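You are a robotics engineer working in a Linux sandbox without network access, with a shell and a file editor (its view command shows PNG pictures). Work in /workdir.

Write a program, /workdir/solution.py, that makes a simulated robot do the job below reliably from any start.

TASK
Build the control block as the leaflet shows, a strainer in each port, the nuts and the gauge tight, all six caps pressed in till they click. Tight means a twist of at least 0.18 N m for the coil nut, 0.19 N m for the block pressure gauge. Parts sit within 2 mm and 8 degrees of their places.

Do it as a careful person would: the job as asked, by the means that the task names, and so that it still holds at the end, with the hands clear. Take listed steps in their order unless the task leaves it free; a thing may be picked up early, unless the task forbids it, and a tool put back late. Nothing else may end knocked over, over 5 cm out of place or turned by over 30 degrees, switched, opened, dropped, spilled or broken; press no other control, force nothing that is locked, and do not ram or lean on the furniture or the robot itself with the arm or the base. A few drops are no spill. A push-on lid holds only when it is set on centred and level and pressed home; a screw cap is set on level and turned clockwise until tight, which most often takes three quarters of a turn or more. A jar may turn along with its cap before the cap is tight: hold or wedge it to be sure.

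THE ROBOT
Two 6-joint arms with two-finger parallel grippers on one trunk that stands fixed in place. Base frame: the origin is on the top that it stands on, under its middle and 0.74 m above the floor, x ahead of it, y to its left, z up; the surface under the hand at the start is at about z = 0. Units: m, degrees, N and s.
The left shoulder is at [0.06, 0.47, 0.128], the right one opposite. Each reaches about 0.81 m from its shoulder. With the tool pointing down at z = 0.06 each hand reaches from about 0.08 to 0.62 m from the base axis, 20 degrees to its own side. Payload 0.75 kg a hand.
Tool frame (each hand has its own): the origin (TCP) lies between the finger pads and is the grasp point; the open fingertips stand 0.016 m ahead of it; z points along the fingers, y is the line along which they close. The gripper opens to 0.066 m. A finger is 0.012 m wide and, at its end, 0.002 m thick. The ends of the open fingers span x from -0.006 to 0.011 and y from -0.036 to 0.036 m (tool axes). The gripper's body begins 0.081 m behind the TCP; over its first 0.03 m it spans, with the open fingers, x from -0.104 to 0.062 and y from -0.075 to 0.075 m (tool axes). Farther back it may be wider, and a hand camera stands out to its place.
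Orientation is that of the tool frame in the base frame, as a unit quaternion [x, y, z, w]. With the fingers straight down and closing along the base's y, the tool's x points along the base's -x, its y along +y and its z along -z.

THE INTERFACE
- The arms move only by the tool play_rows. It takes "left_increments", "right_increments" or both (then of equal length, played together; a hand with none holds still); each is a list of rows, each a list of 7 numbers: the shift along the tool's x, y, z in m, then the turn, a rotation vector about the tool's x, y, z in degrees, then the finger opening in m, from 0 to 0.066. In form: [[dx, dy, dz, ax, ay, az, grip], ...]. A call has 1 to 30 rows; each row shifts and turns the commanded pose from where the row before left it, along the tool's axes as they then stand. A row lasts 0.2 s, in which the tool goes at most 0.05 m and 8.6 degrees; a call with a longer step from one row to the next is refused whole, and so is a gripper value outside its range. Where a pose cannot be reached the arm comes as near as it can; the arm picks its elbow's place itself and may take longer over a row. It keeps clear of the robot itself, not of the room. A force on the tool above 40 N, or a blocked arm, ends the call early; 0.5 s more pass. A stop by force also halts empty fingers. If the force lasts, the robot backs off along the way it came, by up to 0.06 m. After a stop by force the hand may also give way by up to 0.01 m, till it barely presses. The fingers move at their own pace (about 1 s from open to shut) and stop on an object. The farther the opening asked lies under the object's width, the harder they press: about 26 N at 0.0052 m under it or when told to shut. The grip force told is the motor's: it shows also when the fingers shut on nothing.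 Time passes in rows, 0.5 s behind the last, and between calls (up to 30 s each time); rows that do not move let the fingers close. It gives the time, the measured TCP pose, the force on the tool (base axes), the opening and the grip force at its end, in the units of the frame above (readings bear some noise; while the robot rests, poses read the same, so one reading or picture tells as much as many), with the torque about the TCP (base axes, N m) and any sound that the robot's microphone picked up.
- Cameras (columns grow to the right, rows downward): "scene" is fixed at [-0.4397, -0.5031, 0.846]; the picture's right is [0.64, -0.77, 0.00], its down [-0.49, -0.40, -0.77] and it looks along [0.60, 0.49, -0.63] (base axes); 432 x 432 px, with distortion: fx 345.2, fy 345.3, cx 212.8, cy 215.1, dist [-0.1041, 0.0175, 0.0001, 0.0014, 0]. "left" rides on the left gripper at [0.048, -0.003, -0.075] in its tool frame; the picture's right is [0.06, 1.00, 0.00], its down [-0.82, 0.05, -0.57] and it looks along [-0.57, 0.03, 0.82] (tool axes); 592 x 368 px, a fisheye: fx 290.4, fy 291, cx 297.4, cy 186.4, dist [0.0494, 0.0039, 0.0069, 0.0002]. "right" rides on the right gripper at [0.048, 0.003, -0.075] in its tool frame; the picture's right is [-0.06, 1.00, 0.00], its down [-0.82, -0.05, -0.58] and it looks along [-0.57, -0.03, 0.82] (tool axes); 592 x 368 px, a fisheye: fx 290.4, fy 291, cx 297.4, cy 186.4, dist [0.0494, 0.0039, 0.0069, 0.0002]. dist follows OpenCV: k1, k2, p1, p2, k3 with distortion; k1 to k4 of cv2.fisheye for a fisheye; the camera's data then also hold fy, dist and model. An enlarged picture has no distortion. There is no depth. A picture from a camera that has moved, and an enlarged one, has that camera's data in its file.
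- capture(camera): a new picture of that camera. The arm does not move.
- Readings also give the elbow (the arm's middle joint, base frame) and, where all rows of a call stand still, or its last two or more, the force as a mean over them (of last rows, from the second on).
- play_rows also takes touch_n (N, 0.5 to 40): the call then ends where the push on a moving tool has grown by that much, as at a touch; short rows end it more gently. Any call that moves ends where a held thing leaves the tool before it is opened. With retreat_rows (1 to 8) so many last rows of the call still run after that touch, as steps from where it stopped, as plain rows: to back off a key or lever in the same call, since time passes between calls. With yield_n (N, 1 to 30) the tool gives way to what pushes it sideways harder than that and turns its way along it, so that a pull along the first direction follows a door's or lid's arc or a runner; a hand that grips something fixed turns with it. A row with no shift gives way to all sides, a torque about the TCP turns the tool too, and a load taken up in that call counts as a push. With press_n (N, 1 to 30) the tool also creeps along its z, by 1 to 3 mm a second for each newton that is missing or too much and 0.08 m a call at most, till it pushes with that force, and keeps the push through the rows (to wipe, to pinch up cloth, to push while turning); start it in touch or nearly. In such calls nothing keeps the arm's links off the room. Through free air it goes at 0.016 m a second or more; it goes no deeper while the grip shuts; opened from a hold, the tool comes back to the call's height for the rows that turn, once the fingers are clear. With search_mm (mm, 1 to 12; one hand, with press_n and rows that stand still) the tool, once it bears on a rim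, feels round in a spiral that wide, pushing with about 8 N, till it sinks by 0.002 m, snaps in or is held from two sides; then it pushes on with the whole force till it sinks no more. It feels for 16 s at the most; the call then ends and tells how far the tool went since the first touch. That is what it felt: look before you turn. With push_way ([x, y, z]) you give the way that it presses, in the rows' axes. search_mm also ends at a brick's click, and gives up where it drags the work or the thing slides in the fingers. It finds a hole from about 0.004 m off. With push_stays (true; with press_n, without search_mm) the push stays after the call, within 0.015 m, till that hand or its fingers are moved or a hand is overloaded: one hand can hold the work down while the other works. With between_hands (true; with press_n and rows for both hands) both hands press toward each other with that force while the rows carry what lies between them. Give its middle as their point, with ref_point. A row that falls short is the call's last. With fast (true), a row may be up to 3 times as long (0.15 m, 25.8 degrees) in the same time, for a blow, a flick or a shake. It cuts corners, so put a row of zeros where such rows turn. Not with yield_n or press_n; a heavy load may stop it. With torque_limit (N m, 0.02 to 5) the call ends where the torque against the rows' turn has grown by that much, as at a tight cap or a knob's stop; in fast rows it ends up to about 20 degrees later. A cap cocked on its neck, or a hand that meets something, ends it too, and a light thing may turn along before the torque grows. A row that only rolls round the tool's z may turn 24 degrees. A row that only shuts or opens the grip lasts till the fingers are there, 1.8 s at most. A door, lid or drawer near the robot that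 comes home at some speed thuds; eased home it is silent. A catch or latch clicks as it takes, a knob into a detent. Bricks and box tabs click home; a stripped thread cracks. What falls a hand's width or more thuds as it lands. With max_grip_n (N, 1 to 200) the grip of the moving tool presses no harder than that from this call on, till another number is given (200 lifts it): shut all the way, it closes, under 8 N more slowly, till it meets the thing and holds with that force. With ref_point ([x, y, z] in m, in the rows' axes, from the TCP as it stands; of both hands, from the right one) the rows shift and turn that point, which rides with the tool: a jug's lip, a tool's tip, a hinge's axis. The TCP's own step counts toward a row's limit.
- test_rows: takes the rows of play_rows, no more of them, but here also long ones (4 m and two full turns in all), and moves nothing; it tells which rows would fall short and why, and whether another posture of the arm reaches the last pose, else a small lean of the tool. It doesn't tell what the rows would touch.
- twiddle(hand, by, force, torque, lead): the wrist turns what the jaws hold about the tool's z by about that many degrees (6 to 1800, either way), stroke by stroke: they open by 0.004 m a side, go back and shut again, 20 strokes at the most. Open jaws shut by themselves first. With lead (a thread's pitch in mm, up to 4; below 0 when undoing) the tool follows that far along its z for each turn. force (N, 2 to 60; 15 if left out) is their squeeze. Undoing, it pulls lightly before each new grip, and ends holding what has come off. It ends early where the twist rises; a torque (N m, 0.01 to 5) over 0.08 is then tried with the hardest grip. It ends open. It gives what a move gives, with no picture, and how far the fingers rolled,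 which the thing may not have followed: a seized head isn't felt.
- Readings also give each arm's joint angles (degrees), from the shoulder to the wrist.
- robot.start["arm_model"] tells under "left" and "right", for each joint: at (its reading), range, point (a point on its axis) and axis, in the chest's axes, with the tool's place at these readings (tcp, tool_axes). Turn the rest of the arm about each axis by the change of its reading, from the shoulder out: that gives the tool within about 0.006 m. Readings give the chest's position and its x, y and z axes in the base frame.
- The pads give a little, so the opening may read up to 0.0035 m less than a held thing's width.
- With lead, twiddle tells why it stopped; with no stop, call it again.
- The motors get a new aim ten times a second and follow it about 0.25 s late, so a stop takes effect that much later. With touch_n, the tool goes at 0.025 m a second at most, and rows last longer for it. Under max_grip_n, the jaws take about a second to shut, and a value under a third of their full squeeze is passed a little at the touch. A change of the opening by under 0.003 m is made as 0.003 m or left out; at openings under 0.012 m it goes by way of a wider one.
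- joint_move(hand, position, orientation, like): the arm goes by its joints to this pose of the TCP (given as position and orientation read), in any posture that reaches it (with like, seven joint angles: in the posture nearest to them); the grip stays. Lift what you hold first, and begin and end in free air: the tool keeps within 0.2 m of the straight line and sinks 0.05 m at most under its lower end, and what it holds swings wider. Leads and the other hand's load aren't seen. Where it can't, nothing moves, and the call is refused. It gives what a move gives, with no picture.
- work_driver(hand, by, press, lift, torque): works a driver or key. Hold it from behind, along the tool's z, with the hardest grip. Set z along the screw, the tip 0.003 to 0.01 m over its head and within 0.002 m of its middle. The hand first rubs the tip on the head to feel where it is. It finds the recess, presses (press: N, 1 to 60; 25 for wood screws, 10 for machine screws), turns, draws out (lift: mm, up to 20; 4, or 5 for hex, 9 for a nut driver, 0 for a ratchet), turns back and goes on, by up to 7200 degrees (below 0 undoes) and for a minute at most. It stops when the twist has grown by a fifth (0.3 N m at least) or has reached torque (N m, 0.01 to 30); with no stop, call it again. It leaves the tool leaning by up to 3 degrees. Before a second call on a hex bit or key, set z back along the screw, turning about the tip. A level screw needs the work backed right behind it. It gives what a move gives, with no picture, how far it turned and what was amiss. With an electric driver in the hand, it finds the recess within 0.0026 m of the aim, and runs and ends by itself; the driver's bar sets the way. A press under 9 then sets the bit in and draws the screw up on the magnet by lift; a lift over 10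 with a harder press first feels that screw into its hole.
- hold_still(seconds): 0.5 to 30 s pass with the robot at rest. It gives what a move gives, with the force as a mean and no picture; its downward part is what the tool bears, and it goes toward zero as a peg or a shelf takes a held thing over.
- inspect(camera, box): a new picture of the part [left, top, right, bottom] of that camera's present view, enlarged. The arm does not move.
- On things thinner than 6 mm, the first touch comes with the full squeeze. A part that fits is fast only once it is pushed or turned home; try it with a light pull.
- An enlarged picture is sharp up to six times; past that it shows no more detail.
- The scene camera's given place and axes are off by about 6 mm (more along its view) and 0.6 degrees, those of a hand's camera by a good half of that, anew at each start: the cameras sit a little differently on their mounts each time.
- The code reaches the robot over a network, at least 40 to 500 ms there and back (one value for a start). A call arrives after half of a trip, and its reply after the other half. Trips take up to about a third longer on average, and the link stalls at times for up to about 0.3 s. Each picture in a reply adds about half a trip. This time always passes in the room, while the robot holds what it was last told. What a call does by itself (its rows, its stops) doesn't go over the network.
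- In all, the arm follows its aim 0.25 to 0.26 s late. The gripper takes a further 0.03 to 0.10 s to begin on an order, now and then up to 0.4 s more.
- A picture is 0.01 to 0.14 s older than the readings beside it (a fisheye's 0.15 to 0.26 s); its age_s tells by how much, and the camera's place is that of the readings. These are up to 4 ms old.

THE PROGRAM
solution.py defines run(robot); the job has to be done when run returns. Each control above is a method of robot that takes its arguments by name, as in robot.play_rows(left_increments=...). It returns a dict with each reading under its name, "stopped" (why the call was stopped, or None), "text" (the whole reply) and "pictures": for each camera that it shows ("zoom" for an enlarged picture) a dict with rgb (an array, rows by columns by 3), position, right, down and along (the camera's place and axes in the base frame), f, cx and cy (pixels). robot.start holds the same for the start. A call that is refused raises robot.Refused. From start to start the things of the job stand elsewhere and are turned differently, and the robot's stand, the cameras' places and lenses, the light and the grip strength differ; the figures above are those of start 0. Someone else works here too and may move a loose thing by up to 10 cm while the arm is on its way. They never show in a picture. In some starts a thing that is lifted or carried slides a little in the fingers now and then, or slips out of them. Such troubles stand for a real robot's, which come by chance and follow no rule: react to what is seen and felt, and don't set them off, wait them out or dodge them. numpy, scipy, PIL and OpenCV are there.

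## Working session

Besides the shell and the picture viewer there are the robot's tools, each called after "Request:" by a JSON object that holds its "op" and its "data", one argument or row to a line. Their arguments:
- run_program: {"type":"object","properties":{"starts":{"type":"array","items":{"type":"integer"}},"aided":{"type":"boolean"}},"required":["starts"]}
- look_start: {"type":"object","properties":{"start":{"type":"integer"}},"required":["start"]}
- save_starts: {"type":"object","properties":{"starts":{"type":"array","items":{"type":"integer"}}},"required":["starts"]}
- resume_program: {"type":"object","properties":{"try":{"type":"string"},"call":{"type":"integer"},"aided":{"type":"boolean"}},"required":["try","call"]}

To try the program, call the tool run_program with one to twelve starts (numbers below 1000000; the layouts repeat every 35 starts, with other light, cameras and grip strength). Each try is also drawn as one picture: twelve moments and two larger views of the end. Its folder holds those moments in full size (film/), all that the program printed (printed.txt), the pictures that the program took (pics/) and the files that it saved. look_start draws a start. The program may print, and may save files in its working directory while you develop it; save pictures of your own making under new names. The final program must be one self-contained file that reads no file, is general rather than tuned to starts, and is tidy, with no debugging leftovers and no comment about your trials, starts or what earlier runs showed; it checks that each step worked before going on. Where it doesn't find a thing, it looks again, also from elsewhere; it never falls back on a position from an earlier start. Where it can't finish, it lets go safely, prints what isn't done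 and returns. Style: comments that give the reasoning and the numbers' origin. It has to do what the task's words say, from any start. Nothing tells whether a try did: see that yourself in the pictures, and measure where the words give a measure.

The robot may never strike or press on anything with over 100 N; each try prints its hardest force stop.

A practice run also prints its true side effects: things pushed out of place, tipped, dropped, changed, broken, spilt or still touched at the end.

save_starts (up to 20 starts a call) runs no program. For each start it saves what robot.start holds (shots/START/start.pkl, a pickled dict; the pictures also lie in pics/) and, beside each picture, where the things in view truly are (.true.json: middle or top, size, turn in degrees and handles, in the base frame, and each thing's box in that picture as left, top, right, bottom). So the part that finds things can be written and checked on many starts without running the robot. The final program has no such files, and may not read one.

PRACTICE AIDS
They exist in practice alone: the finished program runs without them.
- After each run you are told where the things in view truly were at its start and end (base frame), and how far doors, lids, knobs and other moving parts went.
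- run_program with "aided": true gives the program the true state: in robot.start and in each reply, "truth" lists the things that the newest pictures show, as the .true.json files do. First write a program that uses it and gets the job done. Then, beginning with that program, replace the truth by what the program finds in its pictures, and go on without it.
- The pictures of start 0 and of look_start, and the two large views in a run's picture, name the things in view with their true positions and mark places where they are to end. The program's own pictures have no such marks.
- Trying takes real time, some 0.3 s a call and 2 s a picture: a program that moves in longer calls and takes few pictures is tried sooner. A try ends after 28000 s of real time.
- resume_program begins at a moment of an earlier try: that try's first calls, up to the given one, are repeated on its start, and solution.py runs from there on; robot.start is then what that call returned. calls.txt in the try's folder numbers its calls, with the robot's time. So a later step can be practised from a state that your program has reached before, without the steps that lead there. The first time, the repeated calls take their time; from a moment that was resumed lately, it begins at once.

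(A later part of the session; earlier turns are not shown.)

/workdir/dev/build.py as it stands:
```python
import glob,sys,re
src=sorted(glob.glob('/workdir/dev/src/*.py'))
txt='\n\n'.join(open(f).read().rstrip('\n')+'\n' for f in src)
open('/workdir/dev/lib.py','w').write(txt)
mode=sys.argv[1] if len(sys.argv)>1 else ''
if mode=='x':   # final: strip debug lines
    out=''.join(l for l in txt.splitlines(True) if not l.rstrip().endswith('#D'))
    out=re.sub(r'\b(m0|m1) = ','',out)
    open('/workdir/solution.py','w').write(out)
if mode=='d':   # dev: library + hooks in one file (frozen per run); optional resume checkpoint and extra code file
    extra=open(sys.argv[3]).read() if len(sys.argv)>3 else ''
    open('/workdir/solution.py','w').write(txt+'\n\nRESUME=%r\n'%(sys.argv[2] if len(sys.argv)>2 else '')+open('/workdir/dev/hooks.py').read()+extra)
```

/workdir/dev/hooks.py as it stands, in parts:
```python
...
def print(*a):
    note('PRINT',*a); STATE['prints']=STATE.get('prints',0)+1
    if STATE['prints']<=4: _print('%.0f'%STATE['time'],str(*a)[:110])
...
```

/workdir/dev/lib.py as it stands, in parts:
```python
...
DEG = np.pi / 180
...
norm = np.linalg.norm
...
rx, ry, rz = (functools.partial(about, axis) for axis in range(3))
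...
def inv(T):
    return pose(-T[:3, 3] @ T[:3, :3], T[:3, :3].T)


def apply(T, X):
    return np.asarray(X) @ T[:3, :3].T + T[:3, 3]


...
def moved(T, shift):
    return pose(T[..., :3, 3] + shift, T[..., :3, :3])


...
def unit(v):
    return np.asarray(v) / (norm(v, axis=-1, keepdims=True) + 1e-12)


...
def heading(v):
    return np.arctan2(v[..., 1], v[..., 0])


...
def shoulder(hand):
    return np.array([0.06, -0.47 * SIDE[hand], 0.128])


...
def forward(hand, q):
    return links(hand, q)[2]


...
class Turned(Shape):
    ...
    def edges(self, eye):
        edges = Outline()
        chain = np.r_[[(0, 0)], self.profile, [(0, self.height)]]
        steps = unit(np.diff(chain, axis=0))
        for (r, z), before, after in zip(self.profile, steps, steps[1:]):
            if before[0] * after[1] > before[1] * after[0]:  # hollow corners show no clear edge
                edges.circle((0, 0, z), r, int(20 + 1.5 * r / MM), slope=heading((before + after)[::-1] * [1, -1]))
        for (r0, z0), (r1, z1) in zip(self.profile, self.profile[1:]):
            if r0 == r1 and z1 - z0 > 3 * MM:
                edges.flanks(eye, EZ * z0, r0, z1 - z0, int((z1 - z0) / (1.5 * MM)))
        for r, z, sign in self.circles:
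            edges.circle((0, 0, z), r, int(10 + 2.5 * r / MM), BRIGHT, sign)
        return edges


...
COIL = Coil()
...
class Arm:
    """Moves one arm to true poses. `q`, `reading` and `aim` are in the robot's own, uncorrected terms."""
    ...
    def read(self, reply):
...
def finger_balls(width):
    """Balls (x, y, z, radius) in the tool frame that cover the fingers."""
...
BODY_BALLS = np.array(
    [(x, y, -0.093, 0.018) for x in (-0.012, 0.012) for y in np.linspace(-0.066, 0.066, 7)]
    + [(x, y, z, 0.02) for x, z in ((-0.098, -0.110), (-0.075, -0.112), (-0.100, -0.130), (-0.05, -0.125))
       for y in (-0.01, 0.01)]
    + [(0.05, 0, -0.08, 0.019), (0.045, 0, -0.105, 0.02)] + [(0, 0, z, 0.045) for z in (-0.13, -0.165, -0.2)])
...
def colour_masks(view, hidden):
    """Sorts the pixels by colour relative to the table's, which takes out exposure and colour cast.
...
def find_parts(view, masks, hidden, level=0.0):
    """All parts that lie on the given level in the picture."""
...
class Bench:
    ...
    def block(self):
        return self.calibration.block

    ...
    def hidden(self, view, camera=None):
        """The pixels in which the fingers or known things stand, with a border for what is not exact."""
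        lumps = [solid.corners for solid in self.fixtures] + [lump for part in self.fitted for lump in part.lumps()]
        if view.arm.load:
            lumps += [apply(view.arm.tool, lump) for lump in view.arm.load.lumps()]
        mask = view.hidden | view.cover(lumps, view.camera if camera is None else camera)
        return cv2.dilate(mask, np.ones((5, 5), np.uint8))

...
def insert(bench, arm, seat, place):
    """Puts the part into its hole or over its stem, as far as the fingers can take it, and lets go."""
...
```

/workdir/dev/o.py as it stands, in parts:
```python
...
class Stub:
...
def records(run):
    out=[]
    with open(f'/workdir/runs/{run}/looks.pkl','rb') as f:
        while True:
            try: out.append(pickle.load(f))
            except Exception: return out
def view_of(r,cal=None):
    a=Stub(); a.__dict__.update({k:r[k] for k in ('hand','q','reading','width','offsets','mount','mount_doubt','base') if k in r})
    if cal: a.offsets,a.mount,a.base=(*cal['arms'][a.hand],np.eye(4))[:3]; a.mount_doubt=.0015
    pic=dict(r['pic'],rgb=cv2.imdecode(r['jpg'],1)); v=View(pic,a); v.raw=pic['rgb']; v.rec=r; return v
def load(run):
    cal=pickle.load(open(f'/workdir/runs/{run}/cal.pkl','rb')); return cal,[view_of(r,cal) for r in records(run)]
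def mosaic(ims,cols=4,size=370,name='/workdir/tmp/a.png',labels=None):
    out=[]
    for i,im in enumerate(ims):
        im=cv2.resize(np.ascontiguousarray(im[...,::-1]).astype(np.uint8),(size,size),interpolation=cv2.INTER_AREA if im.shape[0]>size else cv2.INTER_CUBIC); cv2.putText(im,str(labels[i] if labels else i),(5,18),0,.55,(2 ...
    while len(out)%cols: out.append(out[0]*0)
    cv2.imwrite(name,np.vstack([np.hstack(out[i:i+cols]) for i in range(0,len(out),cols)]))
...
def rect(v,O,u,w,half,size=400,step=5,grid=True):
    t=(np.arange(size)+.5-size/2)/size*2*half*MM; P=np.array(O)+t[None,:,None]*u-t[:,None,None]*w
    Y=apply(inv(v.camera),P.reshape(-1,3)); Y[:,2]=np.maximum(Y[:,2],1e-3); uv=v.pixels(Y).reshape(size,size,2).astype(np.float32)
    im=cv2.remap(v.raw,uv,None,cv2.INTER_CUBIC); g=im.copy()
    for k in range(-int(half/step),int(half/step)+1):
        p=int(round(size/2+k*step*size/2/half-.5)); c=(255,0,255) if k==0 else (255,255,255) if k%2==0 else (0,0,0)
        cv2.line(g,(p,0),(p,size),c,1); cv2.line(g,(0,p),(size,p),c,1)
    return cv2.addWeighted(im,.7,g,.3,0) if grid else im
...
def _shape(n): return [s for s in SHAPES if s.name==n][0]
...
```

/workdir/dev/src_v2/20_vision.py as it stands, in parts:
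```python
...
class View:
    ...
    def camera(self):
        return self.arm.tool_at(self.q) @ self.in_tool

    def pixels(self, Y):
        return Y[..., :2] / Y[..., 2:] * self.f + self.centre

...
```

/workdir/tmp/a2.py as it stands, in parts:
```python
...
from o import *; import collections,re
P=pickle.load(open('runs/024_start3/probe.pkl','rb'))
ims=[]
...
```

View /workdir/tmp/a.png

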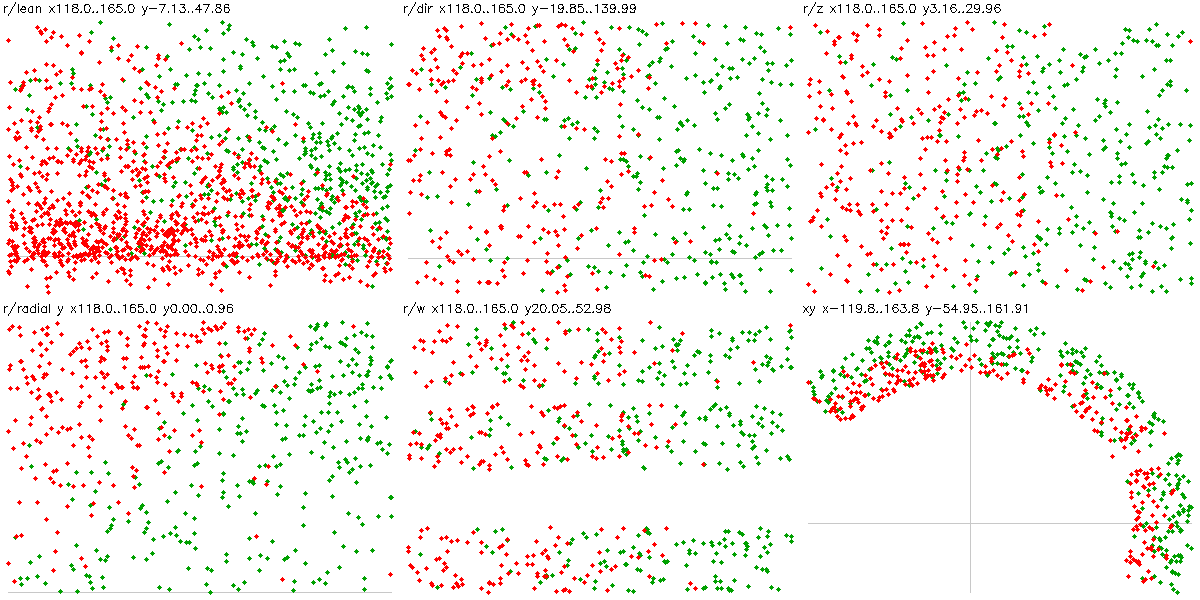

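```bash
cd /workdir && cat > tmp/a3.py <<'E'
import sys; sys.path.insert(0,'dev')
from o import *
P=pickle.load(open('runs/025_start10/probe.pkl','rb'))
D=[(h,q,r.startswith('every')) for h,w,q,r in P if (r.startswith('every') or 'body' in r)]
P=pickle.load(open('runs/024_start3/probe.pkl','rb'))
D+=[(h,q,r.startswith('every')) for h,k,q,r in P if k=='base' and (r.startswith('every') or 'body' in r and 'no clear' in r)]
def setup(D,c):
    global good,T
    good=np.array([d[2] for d in D]); T=np.array([moved(forward(h,q),-c(h)) for h,q,_ in D])
def report(name,g):
    ths=np.arange(0,.2,.001); err=[((g[good]<t).sum()+(g[~good]>=t).sum()) for t in ths]; t=ths[np.argmin(err)]
    th=np.percentile(g[~good],99.5)
    print(name,'best %.0f errs %d/%d; 99.5%% bad %.0f: loses %d/%d; 2%% good %.0f'%(t*1e3,min(err),len(g),th*1e3,(g[good]<th).sum(),good.sum(),np.percentile(g[good],2)*1e3))
def gap(balls,top,R=0,slope=0):
    X=np.einsum('nij,kj->nki',T[:,:3,:3],balls[:,:3])+T[:,None,:3,3]
    return (np.hypot(np.maximum(norm(X[...,:2],axis=2)-R+slope*X[...,2],0),np.maximum(X[...,2]-top,0))-balls[:,3]).min(1)+R
setup(D,lambda h:shoulder(h)*(1,1,0))
for w in (.04,.066):
  allb=np.r_[finger_balls(w),BODY_BALLS]
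  for top,R,sl in ((.05,0,0),(.07,0,0),(.09,0,0),(.08,.1,0),(.1,.1,0),(.12,.1,0),(.09,.06,0),(.2,.1,.1),(.2,.1,.2)): report('w%.3f top %.2f R%.2f %.1f'%(w,top,R,sl),gap(allb,top,R,sl))
D=[(h,q,r.startswith('every')) for h,k,q,r in P if k=='pole' and (r.startswith('every') or 'body' in r)]
setup(D,lambda h:np.zeros(3)); allb=np.r_[finger_balls(.066),BODY_BALLS]
for top,R,sl in ((.05,0,0),(.08,0,0),(.1,0,0),(1,0,0),(1,.02,.1)): report('pole top %.2f R%.2f %.1f'%(top,R,sl),gap(allb,top,R,sl))
E
python3 tmp/a3.py
```

```text
w0.040 top 0.05 R0.00 0.0 best 120 errs 251/2288; 99.5% bad 130: loses 399/1057; 2% good 98
w0.040 top 0.07 R0.00 0.0 best 117 errs 287/2288; 99.5% bad 127: loses 406/1057; 2% good 89
w0.040 top 0.09 R0.00 0.0 best 116 errs 329/2288; 99.5% bad 125: loses 416/1057; 2% good 80
w0.040 top 0.08 R0.10 0.0 best 120 errs 243/2288; 99.5% bad 131: loses 415/1057; 2% good 105
w0.040 top 0.10 R0.10 0.0 best 118 errs 294/2288; 99.5% bad 127: loses 410/1057; 2% good 92
w0.040 top 0.12 R0.10 0.0 best 113 errs 337/2288; 99.5% bad 125: loses 427/1057; 2% good 83
w0.040 top 0.09 R0.06 0.0 best 118 errs 299/2288; 99.5% bad 126: loses 401/1057; 2% good 88
w0.040 top 0.20 R0.10 0.1 best 120 errs 319/2288; 99.5% bad 132: loses 456/1057; 2% good 85
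w0.040 top 0.20 R0.10 0.2 best 126 errs 290/2288; 99.5% bad 138: loses 430/1057; 2% good 98
w0.066 top 0.05 R0.00 0.0 best 114 errs 207/2288; 99.5% bad 125: loses 380/1057; 2% good 98
w0.066 top 0.07 R0.00 0.0 best 112 errs 223/2288; 99.5% bad 120: loses 350/1057; 2% good 89
w0.066 top 0.09 R0.00 0.0 best 109 errs 265/2288; 99.5% bad 119: loses 375/1057; 2% good 80
w0.066 top 0.08 R0.10 0.0 best 113 errs 188/2288; 99.5% bad 130: loses 474/1057; 2% good 104
w0.066 top 0.10 R0.10 0.0 best 112 errs 236/2288; 99.5% bad 122: loses 416/1057; 2% good 92
w0.066 top 0.12 R0.10 0.0 best 110 errs 276/2288; 99.5% bad 119: loses 384/1057; 2% good 83
w0.066 top 0.09 R0.06 0.0 best 113 errs 241/2288; 99.5% bad 120: loses 368/1057; 2% good 88
w0.066 top 0.20 R0.10 0.1 best 115 errs 262/2288; 99.5% bad 125: loses 398/1057; 2% good 85
w0.066 top 0.20 R0.10 0.2 best 121 errs 255/2288; 99.5% bad 131: loses 370/1057; 2% good 98
pole top 0.05 R0.00 0.0 best 49 errs 21/658; 99.5% bad 94: loses 260/630; 2% good 54
pole top 0.08 R0.00 0.0 best 42 errs 26/658; 99.5% bad 77: loses 202/630; 2% good 46
pole top 0.10 R0.00 0.0 best 0 errs 28/658; 99.5% bad 73: loses 214/630; 2% good 41
pole top 1.00 R0.00 0.0 best 0 errs 28/658; 99.5% bad 67: loses 231/630; 2% good 35
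pole top 1.00 R0.02 0.1 best 44 errs 26/658; 99.5% bad 82: loses 247/630; 2% good 48
```

```bash
cd /workdir && L() { grep -v -e REFUSED -e "out of reach" runs/023_start$1/log.txt; }; L 9 | awk '$1>=900 && $1<=1130' | cut -c1-200 | head -50; echo ====; L 0 | grep -n -B12 -A22 -E "thud|left the" | cut -c1-200 | head -60; for s in 0 1 2 3 4 5 6 7 8 9; do echo "== $s: $(grep PRINT runs/023_start$s/log.txt | grep -v -e 'no click' -e 'no free' | cut -c1-70 | sed 's/PRINT //' | tr '\n' '|' | cut -c1-500)"; done
```

```text
 902 exam#89 119/0.72 [1.3 -0.0 -0.1 0.3 -0.2 -0.0] n0
 907 lower [0.3 -0.1 1.1] 2 0.1°
 909 peck [-0.1 0.5 -0.6] [0.1 0.3 -6.1]
 912 down [0.1 0.5 -0.9] -0.9
 916 seat#90 120/0.54 [0.4 0.2 -0.4 -0.0 0.0 -0.3]
 916 FINISH coil
 916 PICK coil 2 left [348.8 251.5] rest0 lean20
 920 confirm#91 139/0.75 [0.6 0.4 -0.7 -0.0 -0.0 0.2] new
 934 grasp [-1.0 0.6 -0.2] 3 [-0.5 0.6 -0.2] 2 w39.6/40.0
 937 exam#92 83/0.67 [0.2 1.5 -1.3 -0.1 0.2 0.2] n0
 937 TO seat [341.3 -63.8] lean20
 940 !! heard: thud|stopped in row 8 (left): the held thing left the tool
 941 PRINT coil: stopped in row 8 (left hand): the held thing left the tool; the commanded pose is now the measured one
====
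226- 890 lower [0.4 -0.1 -0.1] 1 0.2°
227- 893 peck [-0.2 0.1 -1.4] [-0.4 0.4 -5.3]
228- 896 down [-0.2 0.4 -1.1] -1.1
229- 901 seat#88 163/0.78 [0.1 0.1 -0.7 0.0 -0.0 -0.4]
230-     ck25 t=900.8 calls=453
231-
232- 901 FINISH coil
233-     ck26 t=900.8 calls=453
234-
235- 901 PICK coil 0 left [311.4 488.1] rest0 lean0
236- 907 confirm#89 177/0.78 [-0.1 0.2 -0.3 0.0 0.0 0.1] new
237- 918 grasp [0.9 -0.2 0.7] 1 [0.7 -0.5 0.4] 2 w39.8/40.0
238: 920 !! stopped in row 6 (left): the held thing left the tool
239: 921 PRINT coil: stopped in row 6 (left hand): the held thing left the tool; the commanded pose is now the measured one
240-     ck27 t=923.8 calls=466
241-
242- 927 PICK coil 0 left [307.6 489.2] rest0 lean0
243- 931 confirm#91 180/0.79 [-0.2 -0.0 -0.4 -0.0 -0.0 -0.1] new
244- 940 grasp [0.6 -0.4 0.5] 1 [0.2 0.1 0.5] 1 w39.8/40.0
245- 942 exam#92 126/0.80 [-0.9 0.9 -1.5 -0.4 -0.4 -0.3] n0
246-
247- 942 TO seat [344.8 119.9] lean1
248- 947 exam#93 118/0.74 [0.8 0.3 0.1 0.1 0.1 0.1] n0
249- 954 lower [0.6 -0.1 1.2] 3 0.1°
250- 956 peck [-0.5 0.2 -0.2] [0.2 0.1 -5.8]
251- 960 down [-0.1 -0.0 -1.1] -1.1
252- 964 seat#94 141/0.66 [0.4 0.4 -0.8 -0.0 0.0 -0.2]
253-     ck28 t=964.1 calls=491
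254-
255- 964 FINISH coil
256-     ck29 t=964.1 calls=491
257-
258- 964 PICK coil 2 left [428.1 320.7] rest0 lean10
259- 971 confirm#95 189/0.84 [-0.2 -1.3 -0.6 0.0 -0.0 0.1] new
260- 979 grasp [1.0 -0.2 1.0] 1 [0.0 0.6 -0.1] 1 w39.8/40.0
261- 982 exam#96 135/0.83 [0.9 -0.6 -1.5 -0.2 0.0 -0.1] n0
== 0:  228 strainer: the strainer is not as it was seen before| 424 port cap: the fingers did not shut on the port cap as they | 921 coil: stopped in row 6 (left hand): the held thing left the|
== 1:  207 strainer: the strainer is not as it was seen before|
== 2:  271 strainer: the strainer has slid in the fingers| 420 port cap: the fingers did not shut on the port cap as they | 434 port cap: the fingers did not shut on the port cap as they | 900 nut: the nut has slid in the fingers|
== 3:  224 strainer: the strainer has slid in the fingers| 266 strainer: stopped (right hand): the arm was blocked (hand o|1340 nut: stopped (left hand): the force on the tool passed its |1556 nut: stopped (left hand): the force on the tool passed its |1620 terminal cap: the fingers did not shut on the terminal cap |1738 terminal cap: the fingers did not shut on the terminal cap |1766 terminal cap: the fingers did not shut on the terminal cap |1788 terminal cap: the fingers did not shut on the termina
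== 4:  398 port cap: the port cap is not as it was seen before|1382 nut: stopped (left hand): the force on the tool passed its |
== 5:  223 strainer: the strainer is not as it was seen before| 378 port cap: the port cap has slid in the fingers| 439 port cap: the fingers did not shut on the port cap as they | 825 coil: the coil has slid in the fingers|
== 6:  200 strainer: the strainer is not as it was seen before| 255 strainer: the fingers did not shut on the strainer as they |
== 7:  260 strainer: the strainer has slid in the fingers| 458 port cap: the port cap has slid in the fingers|
== 8:  408 port cap: the fingers did not shut on the port cap as they | 434 port cap: the fingers did not shut on the port cap as they | 446 port cap: the fingers did not shut on the port cap as they | 467 port cap: the fingers did not shut on the port cap as they | 498 port cap: the fingers did not shut on the port cap as they | 519 port cap: the fingers did not shut on the port cap as they | 550 port cap: the fingers did not shut on the port cap as they |1888 terminal cap: stopped in row 5 (left han
== 9:  321 strainer: the strainer has slid in the fingers| 941 coil: stopped in row 8 (left hand): the held thing left the|1148 coil: none is to be seen|1348 coil: none is to be seen|1428 coil: the coil is not as it was seen before|1638 coil: none is to be seen|1830 coil: none is to be seen|2003 coil: none is to be seen|2189 coil: none is to be seen|2400 coil: none is to be seen|2506 coil: the coil is not as it was seen before|2687 coil: none is to be seen|2687 giving up: none is to be seen|
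```

View /workdir/runs/023_start9/film.png

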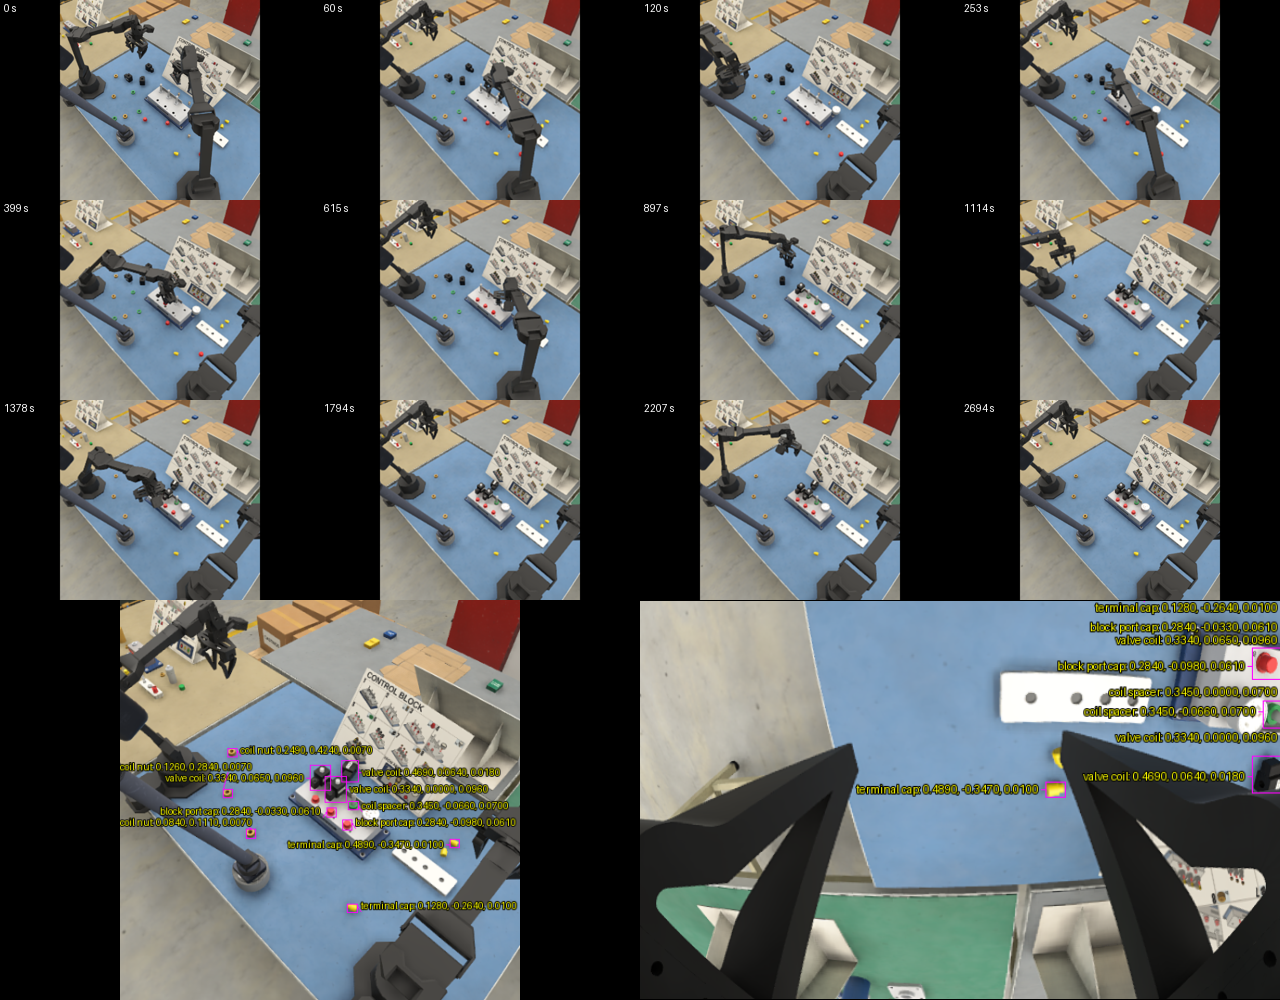

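```bash
cd /workdir && cat > tmp/a5.py <<'E'
import sys; sys.path.insert(0,'dev')
from o import *
R=[r for r in records('023_start9') if r['time']>940]
P=np.array([.469,.064,.018]); ims=[];lab=[]
for r in R:
    v=view_of(r); Y=apply(inv(v.camera),P)
    if Y[2]<.02: continue
    uv=v.pixels(Y)
    if (uv>20).all() and (uv<572).all() and not v.hidden[int(uv[1]),int(uv[0])]:
        h=int(.07*v.f/Y[2]); M=np.array([[1,0,h-uv[0]],[0,1,h-uv[1]]]); ims.append(cv2.warpAffine(v.raw,M,(2*h,2*h))); lab.append('%d %s %.2f'%(r['time'],r['by'],unit(v.camera[:3,3]-P)[2]))
print(len(R),len(ims)); k=[i for i in range(len(ims)) if i<12 or 'pick' in lab[i]][:15]; mosaic([ims[i] for i in k],5,240,labels=[lab[i] for i in k])
E
python3 tmp/a5.py; cat dev/src/20_vision.py | sed -n 1,135p
```

```text
322 54
# ---------------------------------------------------------------- fitting outlines to pictures

# Weights of red, green and blue that make a picture's brightness, and its contrast to blue.
BRIGHT, WARM = np.full(3, 1 / 3), np.array([1.0, 0.0, -1.0])


class View:
    """An enlarged (pinhole) picture of a hand camera with the readings that belong to it."""

    def __init__(self, picture, arm):
        self.arm, self.q = arm, arm.q.copy()
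        self.f, self.centre = picture["f"], np.array([picture["cx"], picture["cy"]])
        self.told = inv(arm.reading) @ camera_pose(picture)
        self.rgb = cv2.GaussianBlur(np.asarray(picture["rgb"], np.uint8), (0, 0), 0.6)
        self.size = len(self.rgb)
        self.hidden = self.cover(finger_corners(arm.width, arm.mount_doubt), self.in_tool)

    @property
    def in_tool(self):
        return self.arm.mount @ self.told

    @property
    def camera(self):
        return self.arm.tool_at(self.q) @ self.in_tool

    def pixels(self, Y):
        return Y[..., :2] / Y[..., 2:] * self.f + self.centre

    def on_level(self, uv, z):
        """Where the rays through pixels meet the level z, and their depth there."""
        camera, uv = self.camera, np.asarray(uv)
        ray = np.concatenate([(uv - self.centre) / self.f, np.ones_like(uv[..., :1])], -1) @ camera[:3, :3].T
        depth = (z - camera[2, 3]) / np.minimum(ray[..., 2], -1e-6)
        return camera[:3, 3] + depth[..., None] * ray, depth

    def cover(self, lumps, camera):
        """The pixels that convex lumps (each given by its corners) cover, seen from `camera`."""
        mask, near, seen_from = np.zeros((self.size, self.size), np.uint8), 4 * MM, inv(camera)
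        for corners in lumps:
            Y = apply(seen_from, corners)
            a, b = Y[Y[:, 2] > near][:, None], Y[Y[:, 2] <= near]
            if len(a):
                cut = a + (b - a) * (a[..., 2:] - near) / (a[..., 2:] - b[:, 2:])
                uv = self.pixels(np.r_[a[:, 0], cut.reshape(-1, 3)])
                cv2.fillConvexPoly(mask, cv2.convexHull(np.round(uv * 4).astype(np.int32)), 1, cv2.LINE_8, 2)
        return mask


def camera_pose(picture):
    u, _, vt = np.linalg.svd(np.stack([picture["right"], picture["down"], picture["along"]], 1))
    return pose(picture["position"], u @ vt)


def finger_corners(width, grow):
    """The two wedge-shaped fingers in the tool frame, as measured in the hand cameras' pictures."""
    return [[(x * (half + grow), side * (width / 2 + y), z)
             for z, half, inner, outer in ((0.016 + grow, 0.005, 0.0, 0.003), (-0.045, 0.027, 0.006, 0.027))
             for x in (-1, 1) for y in (inner - grow, outer + grow)] for side in (-1, 1)]


class Outline:
    """Points on a thing's edges with their tangent, outward side, colour weights and polarity."""

    def __init__(self):
        self.pieces = []

    def add(self, points, along, outward, tint, sign):
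        count = len(points)
        self.pieces.append((points, np.broadcast_to(along, (count, 3)), np.broadcast_to(outward, (count, 3)),
                            np.broadcast_to(tint, (count, 3)), np.full(count, sign)))

    def circle(self, centre, radius, count, tint=BRIGHT, sign=0, slope=0.0):
        a = (np.arange(count) + 0.5) * 2 * np.pi / count
        out = np.stack([np.cos(a), np.sin(a), 0 * a], 1)
        self.add(np.asarray(centre) + radius * out, np.cross(EZ, out),
                 out * np.cos(slope) + EZ * np.sin(slope), tint, sign)

    def line(self, a, b, outward, count, tint=BRIGHT, sign=0):
        a, b = np.array(a, float), np.array(b, float)
        self.add(a + (np.arange(count)[:, None] + 0.5) / count * (b - a), unit(b - a), outward, tint, sign)

    def flanks(self, eye, foot, radius, height, count, tint=BRIGHT, sign=0):
        """The two lines where an upright cylinder's side turns away from the eye."""
        d = (eye - foot)[:2]
        if norm(d) > radius * 1.05:
            for side in (-1, 1):
                out = rz(heading(d) + side * np.arccos(radius / norm(d)))[:, 0]
                self.line(foot + out * radius, foot + out * radius + EZ * height, out, count, tint, sign)

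    def arrays(self):
        return [np.concatenate(column) for column in zip(*self.pieces)]


def behind_box(eye, X, low, high):
    d = X - eye
    d = np.where(np.abs(d) < 1e-9, 1e-9, d)
    t0, t1 = (np.array(low) - eye) / d, (np.array(high) - eye) / d
    return np.maximum(np.minimum(t0, t1).max(1), 0) < np.minimum(np.maximum(t0, t1).min(1), 1)


def behind_cylinder(eye, X, centre, radius, z0, z1):
    d = X - eye
    dz = np.where(np.abs(d[:, 2]) < 1e-9, 1e-9, d[:, 2])
    ta, tb = (z0 - eye[2]) / dz, (z1 - eye[2]) / dz
    first, last = np.maximum(np.minimum(ta, tb), 0), np.minimum(np.maximum(ta, tb), 1)
    e = eye[:2] - np.array(centre[:2])
    t = np.clip(-(d[:, :2] @ e) / ((d[:, :2] ** 2).sum(1) + 1e-12), first, last)
    return (first < last) & (norm(e + t[:, None] * d[:, :2], axis=1) < radius)


def edge_candidates(view, uv, normal, tint, sign, reach):
    """Offsets (px) and strengths of the three best edges across each outline point."""
    s = np.arange(-reach - 3, reach + 3.01, 0.5, dtype=np.float32)
    sideways = normal[:, ::-1] * [-1, 1]
    profile = 0
    for k in (-1.5, 0, 1.5):
        at = (uv[:, None] + s[:, None] * normal[:, None] + k * sideways[:, None]).astype(np.float32)
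        profile = profile + cv2.remap(view.rgb, at, None, cv2.INTER_LINEAR, borderMode=cv2.BORDER_REPLICATE) / 3
    profile = (profile * tint[:, None]).sum(2)
    drop = -2 * gaussian_filter1d(profile, 1.4, axis=1, order=1)
    drop = np.where(sign[:, None] == 0, np.abs(drop), drop * sign[:, None])
    a, b, c = drop[:, 5:-7], drop[:, 6:-6], drop[:, 7:-5]
    peak = np.where((b > a) & (b >= c) & (b > 2.0), b, 0)
    best = np.argsort(-peak, 1)[:, :3]
    a, b, c, peak = (np.take_along_axis(m, best, 1) for m in (a, b, c, peak))
    return s[6:-6][best] + 0.25 * (a - c) / np.minimum(a - 2 * b + c, -1e-6) * (peak > 0), peak


def visible_outline(view, outline, T):
    X, along, outward, tint, sign = outline(inv(T)[:3, 3])
    ahead = apply(T, X)[:, 2] > 0.02
    X, along, outward, tint, sign = (a[ahead] for a in (X, along, outward, tint, sign))
    uv = view.pixels(apply(T, X))
    normal = unit(view.pixels(apply(T, X + 1e-4 * along)) - uv)[:, ::-1] * [1, -1]
    normal *= np.sign(((view.pixels(apply(T, X + 1e-4 * outward)) - uv) * normal).sum(1))[:, None]
```

View /workdir/tmp/a.png

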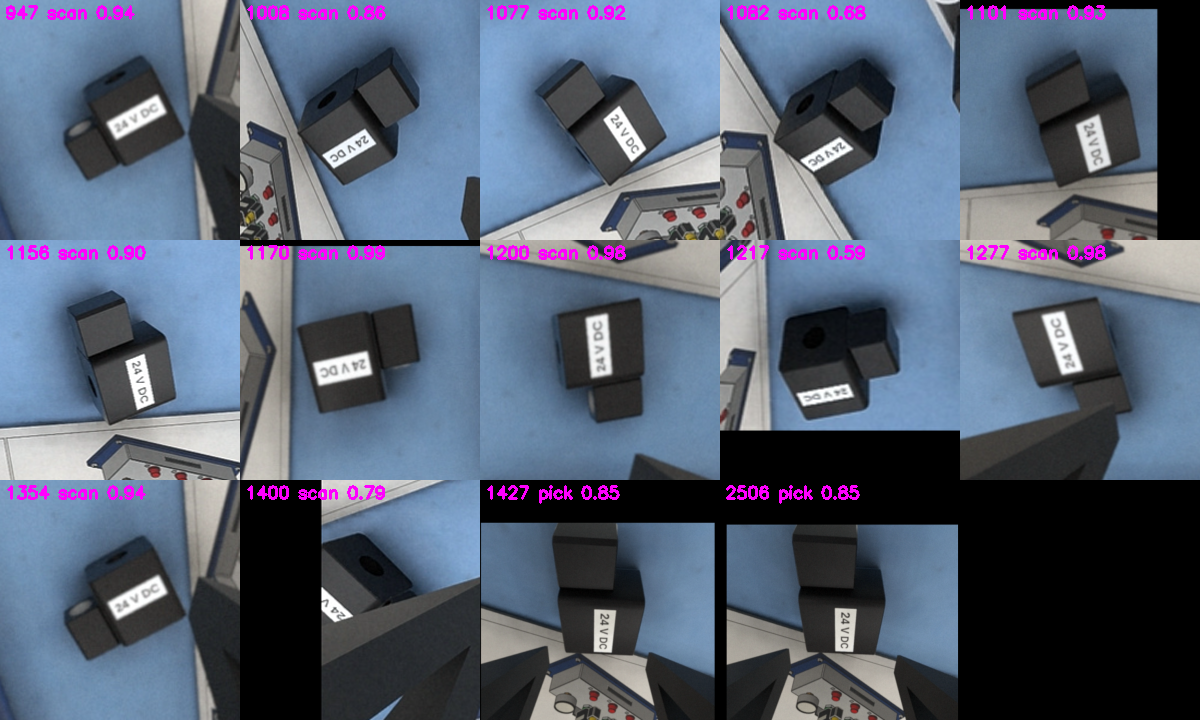

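```bash
cd /workdir && cat >> dev/o.py <<'E'
import gzip
class _U(pickle.Unpickler):
    def persistent_load(s,p): return {'S':lambda:_shape(p[1:]),'R':lambda:None,'C':lambda:getattr(lib,p[1:]),'N':lambda:None}[p[0]]()
def ck(run,t):
    import re
    L=[(int(a),float(b),int(c)) for a,b,c in re.findall(r'ck(\d+) t=([\d.]+) calls=(\d+)',open(f'/workdir/runs/{run}/log.txt').read())]
    n=[l for l in L if l[1]<=t][-1]; job=_U(gzip.open(f'/workdir/runs/{run}/ck/{n[0]}.pkl')).load(); job.at=n; return job
def recs(run):
    out=[]
    with open(f'/workdir/runs/{run}/rec.pkl','rb') as f:
        while True:
            try: out.append(pickle.load(f))
            except Exception: return out
Stub.load=None; Stub.tool=Arm.tool
E
cat > tmp/a5.py <<'E'
import sys; sys.path.insert(0,'dev')
from o import *
job=ck('023_start9',946); b=job.bench
print(job.at,[ (s.middle*1e3).round() for s in b.fixtures[-2:]])
R=[r for r in records('023_start9') if int(round(r['time'])) in (947,1077,1101,1156,1170,1200,1427,1428,946,1076,1100,1155,1169,1199) ]
P=np.array([.469,.064,.018]); ims=[];lab=[]
for r in R:
    v=view_of(r); Y=apply(inv(v.camera),P); uv=v.pixels(Y)
    if Y[2]<.02 or not ((uv>20).all() and (uv<572).all()): continue
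    hid=b.hidden(v); m=colour_masks(v,hid); F=find_parts(v,m,hid)
    im=v.raw.copy(); im[hid>0]=im[hid>0]//2+(100,0,0); im[m['black']>0,1]=140
    h=int(.07*v.f/Y[2]); M=np.array([[1,0,h-uv[0]],[0,1,h-uv[1]]]); ims.append(cv2.warpAffine(im,M,(2*h,2*h))); lab.append(str([(p.rest,round(p.weight,2)) for p in F if p.shape is COIL]))
mosaic(ims,4,260,labels=lab)
E
python3 dev/build.py; python3 tmp/a5.py
```

```text
(27, 943.3, 497) [array([639., -13., 108.]), array([ 355., -329.,   11.])]
```

View /workdir/tmp/a.png

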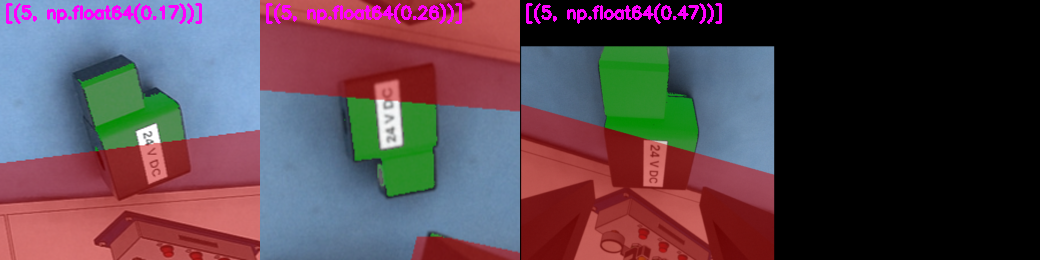

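```bash
cd /workdir && L() { grep -v -e REFUSED -e "out of reach" -e "^ *ck" -e '^$' runs/023_start$1/log.txt; }; for s in 2 4 6 7; do echo "== $s"; L $s | grep -B7 -A3 "push 5" | cut -c1-130; done; echo; L 0 | grep -B4 -A4 "did not shut" | cut -c1-130;  L 2 | grep -B4 -A4 "did not shut" | cut -c1-130; L 5 | grep -B4 -A4 "did not shut" | cut -c1-130; for s in 0 1 2 3 4 5 6 7 8 9; do L $s | awk '/PICK/{p=$3} / peck /{n++} / down /{printf "%s%d ", substr(p,1,2), n; n=0}'; echo; done
```

```text
== 2
 852 grasp [-0.5 0.3 0.2] 1 [-0.6 0.3 0.0] 1 w39.5/40.0
 855 exam#90 127/0.79 [0.0 -0.7 -0.8 -0.1 -0.2 -0.1] n0
 855 TO seat [345.3 31.4] lean0
 859 exam#91 135/0.82 [1.0 -0.3 -0.1 -0.0 -0.2 0.1] n0
 866 lower [-0.2 -0.5 1.3] 3 0.2°
 868 peck [0.1 0.2 0.2] [-0.1 0.4 -2.6] [-0.0 0.1 -9.4]
 871 down [0.1 -0.3 2.8] 2.8
 873 push 5 [-0.3 0.4 -3.8] [0.0, 0.3, 0.2, -0.0, -0.2, 0.0] [-7.2, 10.3, 3.2] 
 875 push 10 [-0.3 0.6 -3.8] [0.0, 0.2, 0.3, -0.0, -0.3, 0.0] [-4.1, 7.0, 7.0] 
 880 seat#92 148/0.70 [0.1 0.3 -0.9 0.0 0.0 -0.0]
 880 FINISH coil
== 4
 920 grasp [-0.3 0.4 -0.4] 1 [-0.4 -0.2 -0.5] 1 w39.7/40.0
 922 exam#89 75/0.65 [0.5 0.2 -1.5 0.0 -2.1 -0.7] n0
 922 TO seat [346.8 -63.7] lean22
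 928 exam#90 55/0.49 [-0.4 0.6 -0.9 0.2 -0.4 0.4] n3
 936 lower [0.1 -0.7 1.8] 3 0.2°
 939 peck [0.2 0.5 -1.2] [-0.1 1.0 -6.5]
 942 down [0.1 -0.2 8.3] 8.3
 945 push 5 [-0.4 0.6 -8.1] [-0.1, 0.7, 0.0, 0.3, -0.0, -0.0] [2.1, -4.7, 2.2] 
 947 push 10 [-0.5 0.4 -8.5] [-0.1, 0.7, 0.1, 0.2, -0.1, 0.0] [7.4, -10.9, 10.2] 
 952 seat#91 102/0.68 [0.1 0.1 -0.0 0.0 0.0 -0.9]
 952 FINISH coil
== 6
 841 grasp [-0.1 0.6 -0.4] 1 [-0.3 0.5 -0.4] 2 w39.4/40.0
 843 exam#94 130/0.81 [0.6 0.0 -0.8 -0.1 0.0 -0.4] n0
 843 TO seat [341.9 34.4] lean0
 846 exam#95 137/0.85 [0.2 -0.5 0.1 -0.0 -0.2 0.1] n0
 852 lower [-0.0 -0.3 1.8] 3 0.1°
 854 peck [0.2 -0.0 0.3] [0.1 0.3 -3.5] [0.2 -0.2 -7.6]
 857 down [0.2 -0.6 2.8] 2.8
 860 push 5 [-0.5 0.5 -3.5] [-0.0, 0.2, 0.3, 0.0, -0.2, 0.0] [-5.7, 8.1, 0.1] 
 861 push 10 [-0.4 0.3 -3.5] [-0.0, 0.3, 0.1, -0.0, -0.1, 0.0] [3.3, -4.5, 12.8] 
 866 seat#96 160/0.74 [0.2 0.1 -0.5 -0.0 0.0 -0.0]
 866 FINISH coil
== 7
 753 grasp [0.5 0.7 -0.8] 1 [0.0 0.7 -0.6] 1 w26.4/28.0
 755 exam#81 90/0.89 [0.2 0.5 -0.6 0.1 -0.4 0.0] n0
 755 TO seat [349.8 -69.1] lean20
 761 exam#82 74/0.73 [0.6 -0.1 0.9 0.1 -0.1 0.1] n0
 766 lower [-0.1 -0.2 0.0] 2 0.2°
 769 peck [-0.4 0.1 0.4] [-0.5 -0.1 -2.5] [-0.3 -0.0 -5.3]
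 772 down [-0.5 -0.0 6.3] 6.3
 775 push 5 [0.6 0.5 -5.4] [0.0, 0.4, 0.3, 0.1, -0.4, -0.0] [-2.7, 7.8, 0.4] 
 777 push 10 [0.6 0.8 -7.4] [0.1, 0.4, 0.5, 0.1, -0.6, -0.0] [1.3, -0.5, 6.4] 
 782 seat#83 80/0.87 [-0.2 0.2 -0.6 0.0 -0.0 0.0]
 782 FINISH spacer

 404 FINISH port cap
 404 PICK port cap 1 left [207.6 -26.5] rest0 lean0
 416 confirm#55 118/0.91 [0.2 0.6 -1.0 0.0 -0.0 0.0] new
 424 grasp [-0.1 -0.1 -0.5] 1 [0.3 0.1 -0.7] 1 w22.4/20.0
 424 PRINT port cap: the fingers did not shut on the port cap as they should
 428 PICK port cap 0 left [207.8 -25.9] rest0 lean0
 433 confirm#56 104/0.80 [0.5 -0.9 0.2 -0.0 0.0 0.0] new
 441 grasp [-0.4 -0.0 0.2] 1 [0.3 -0.5 -0.0] 1 w18.5/20.0
 444 exam#57 45/0.70 [-0.9 1.2 -1.5 0.6 -0.2 -0.0] n0
 408 FINISH port cap
 408 PICK port cap 0 right [402.2 -90.3] rest0 lean20
 414 confirm#58 93/0.89 [-3.5 -2.2 -1.8 0.0 0.0 0.0] new
 420 grasp [-0.2 -0.2 -0.6] 1 [-0.4 -0.3 -0.5] 1 w24.1/20.0
 420 PRINT port cap: the fingers did not shut on the port cap as they should
 425 PICK port cap 0 right [398.8 -92.5] rest0 lean20
 428 confirm#59 93/0.87 [-0.4 -0.5 0.0 -0.0 -0.0 0.0] new
 434 grasp [-0.4 0.0 -0.3] 1 [0.1 -0.1 -0.0] 1 w24.1/20.0
 434 PRINT port cap: the fingers did not shut on the port cap as they should
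 439 PICK port cap 0 right [398.3 -93.0] rest0 lean20
 442 confirm#60 99/0.91 [0.0 -0.3 -0.3 0.0 0.0 0.0] new
 448 grasp [-0.7 -0.5 0.4] 1 [-0.2 -0.6 -0.4] 1 w18.5/20.0
 450 exam#61 47/0.75 [-0.9 -0.2 0.5 0.1 -3.6 -0.1] n0
 404 FINISH port cap
 404 PICK port cap 0 right [12.2 -312.8] rest0 lean10
 411 confirm#63 118/0.91 [1.0 0.6 0.3 -0.0 -0.0 -0.0] new
 439 grasp [-0.2 0.9 -11.1] 6 [-0.6 1.3 -25.1] 4 w0.0/20.0
 439 PRINT port cap: the fingers did not shut on the port cap as they should
 443 PICK port cap 0 right [13.2 -312.3] rest0 lean10
 448 confirm#64 113/0.87 [-0.3 -0.2 -0.7 0.0 0.0 0.0] new
 454 grasp [-0.5 0.3 -0.3] 1 [-0.3 -0.1 -0.5] 1 w18.5/20.0
 456 exam#65 45/0.68 [0.9 -0.7 -1.2 -0.0 -7.6 0.0] n1
st1 st2 st2 po1 po1 po1 ga1 sp1 sp1 sp1 co1 co1 co1 nu1 nu1 nu1 te1 te2 te1 
st1 st1 st1 po1 po1 po1 ga1 sp1 sp2 sp2 co1 co1 co3 nu1 nu1 nu1 te1 te1 te1 
st1 st1 st1 po1 po1 po2 ga1 sp1 sp1 sp1 co1 co1 co1 nu1 nu1 nu1 te1 
st1 st1 st1 po2 po1 po1 ga1 sp1 sp1 sp1 co1 co1 co1 nu1 nu1 nu1 te1 te1 te2 
st1 st1 st1 po1 po1 po1 ga1 sp1 sp1 sp1 co1 co1 co1 nu1 nu1 nu1 te1 te1 te1 
st1 st1 st1 po1 po1 po1 ga1 sp1 sp1 sp2 co1 co1 co1 nu1 nu1 nu1 te1 te1 te2 
st1 st1 st1 po1 po1 po1 ga1 sp1 sp1 sp1 co1 co1 co1 nu1 nu1 nu1 te1 te4 te1 
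st1 st1 st1 po1 po1 po1 ga1 sp1 sp1 sp1 co1 co1 co1 nu1 nu1 nu1 te1 te1 te1 
st1 st1 st2 po1 po1 po1 ga1 sp1 sp1 sp2 co1 co1 co1 nu1 nu1 nu1 te1 te1 
st4 st1 st1 po2 po1 po1 ga1 sp1 sp1 sp1 co1 co1 
```

```bash
cd /workdir && cat > tmp/a6.py <<'E'
import sys; sys.path.insert(0,'dev')
from o import *
ims=[]
for s in range(10):
    job=ck(f'023_start{s}',215); b=job.bench; L=b.fixtures[-2]; A={a.hand:a for a in b.arms}
    front=L.middle-L.axes@(L.half*(1,0,1)); best=None
    for r in records(f'023_start{s}'):
        if r['time']>215: break
        v=view_of(r,{'arms':{h:(a.offsets,a.mount,a.base) for h,a in A.items()}}); Y=apply(inv(v.camera),front+np.outer([-.08,.08],L.axes[:,1])); uv=v.pixels(Y)
        if (Y[:,2]>0).all() and (uv>10).all() and (uv<582).all():
            sc=unit(v.camera[:3,3]-front)[2]-2*v.hidden[uv[:,1].astype(int),uv[:,0].astype(int)].sum()
            if best is None or sc>best[0]: best=sc,v
    print(s,(front*1e3).round(),'yaw %.0f'%(heading(L.axes[:,0])/DEG),'block',(b.block[:3,3]*1e3).round())
    if best: ims.append(rect(best[1],front*(1,1,0),-L.axes[:,1],rz(heading(L.axes[:,0]))[:,0],100,300,10))
mosaic(ims,5,250)
E
python3 tmp/a6.py
```

```text
0 [481.  40.   4.] yaw -0 block [321.  24.   1.]
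1 [482. -33.   4.] yaw -0 block [319. -32.   1.]
2 [481.  12.   4.] yaw -1 block [320.  66.   1.]
3 [476.  75.   4.] yaw 0 block [313.  74.   1.]
4 [485. -18.   4.] yaw 1 block [321. -29.   1.]
5 [437.  39.   4.] yaw -1 block [271.  20.   1.]
6 [480.  35.   4.] yaw -1 block [317.  69.   1.]
7 [490. -53.   4.] yaw -0 block [325. -34.   1.]
8 [488.  15.   4.] yaw -1 block [325.  17.   1.]
9 [485. -12.   4.] yaw -0 block [316. -29.   1.]
```

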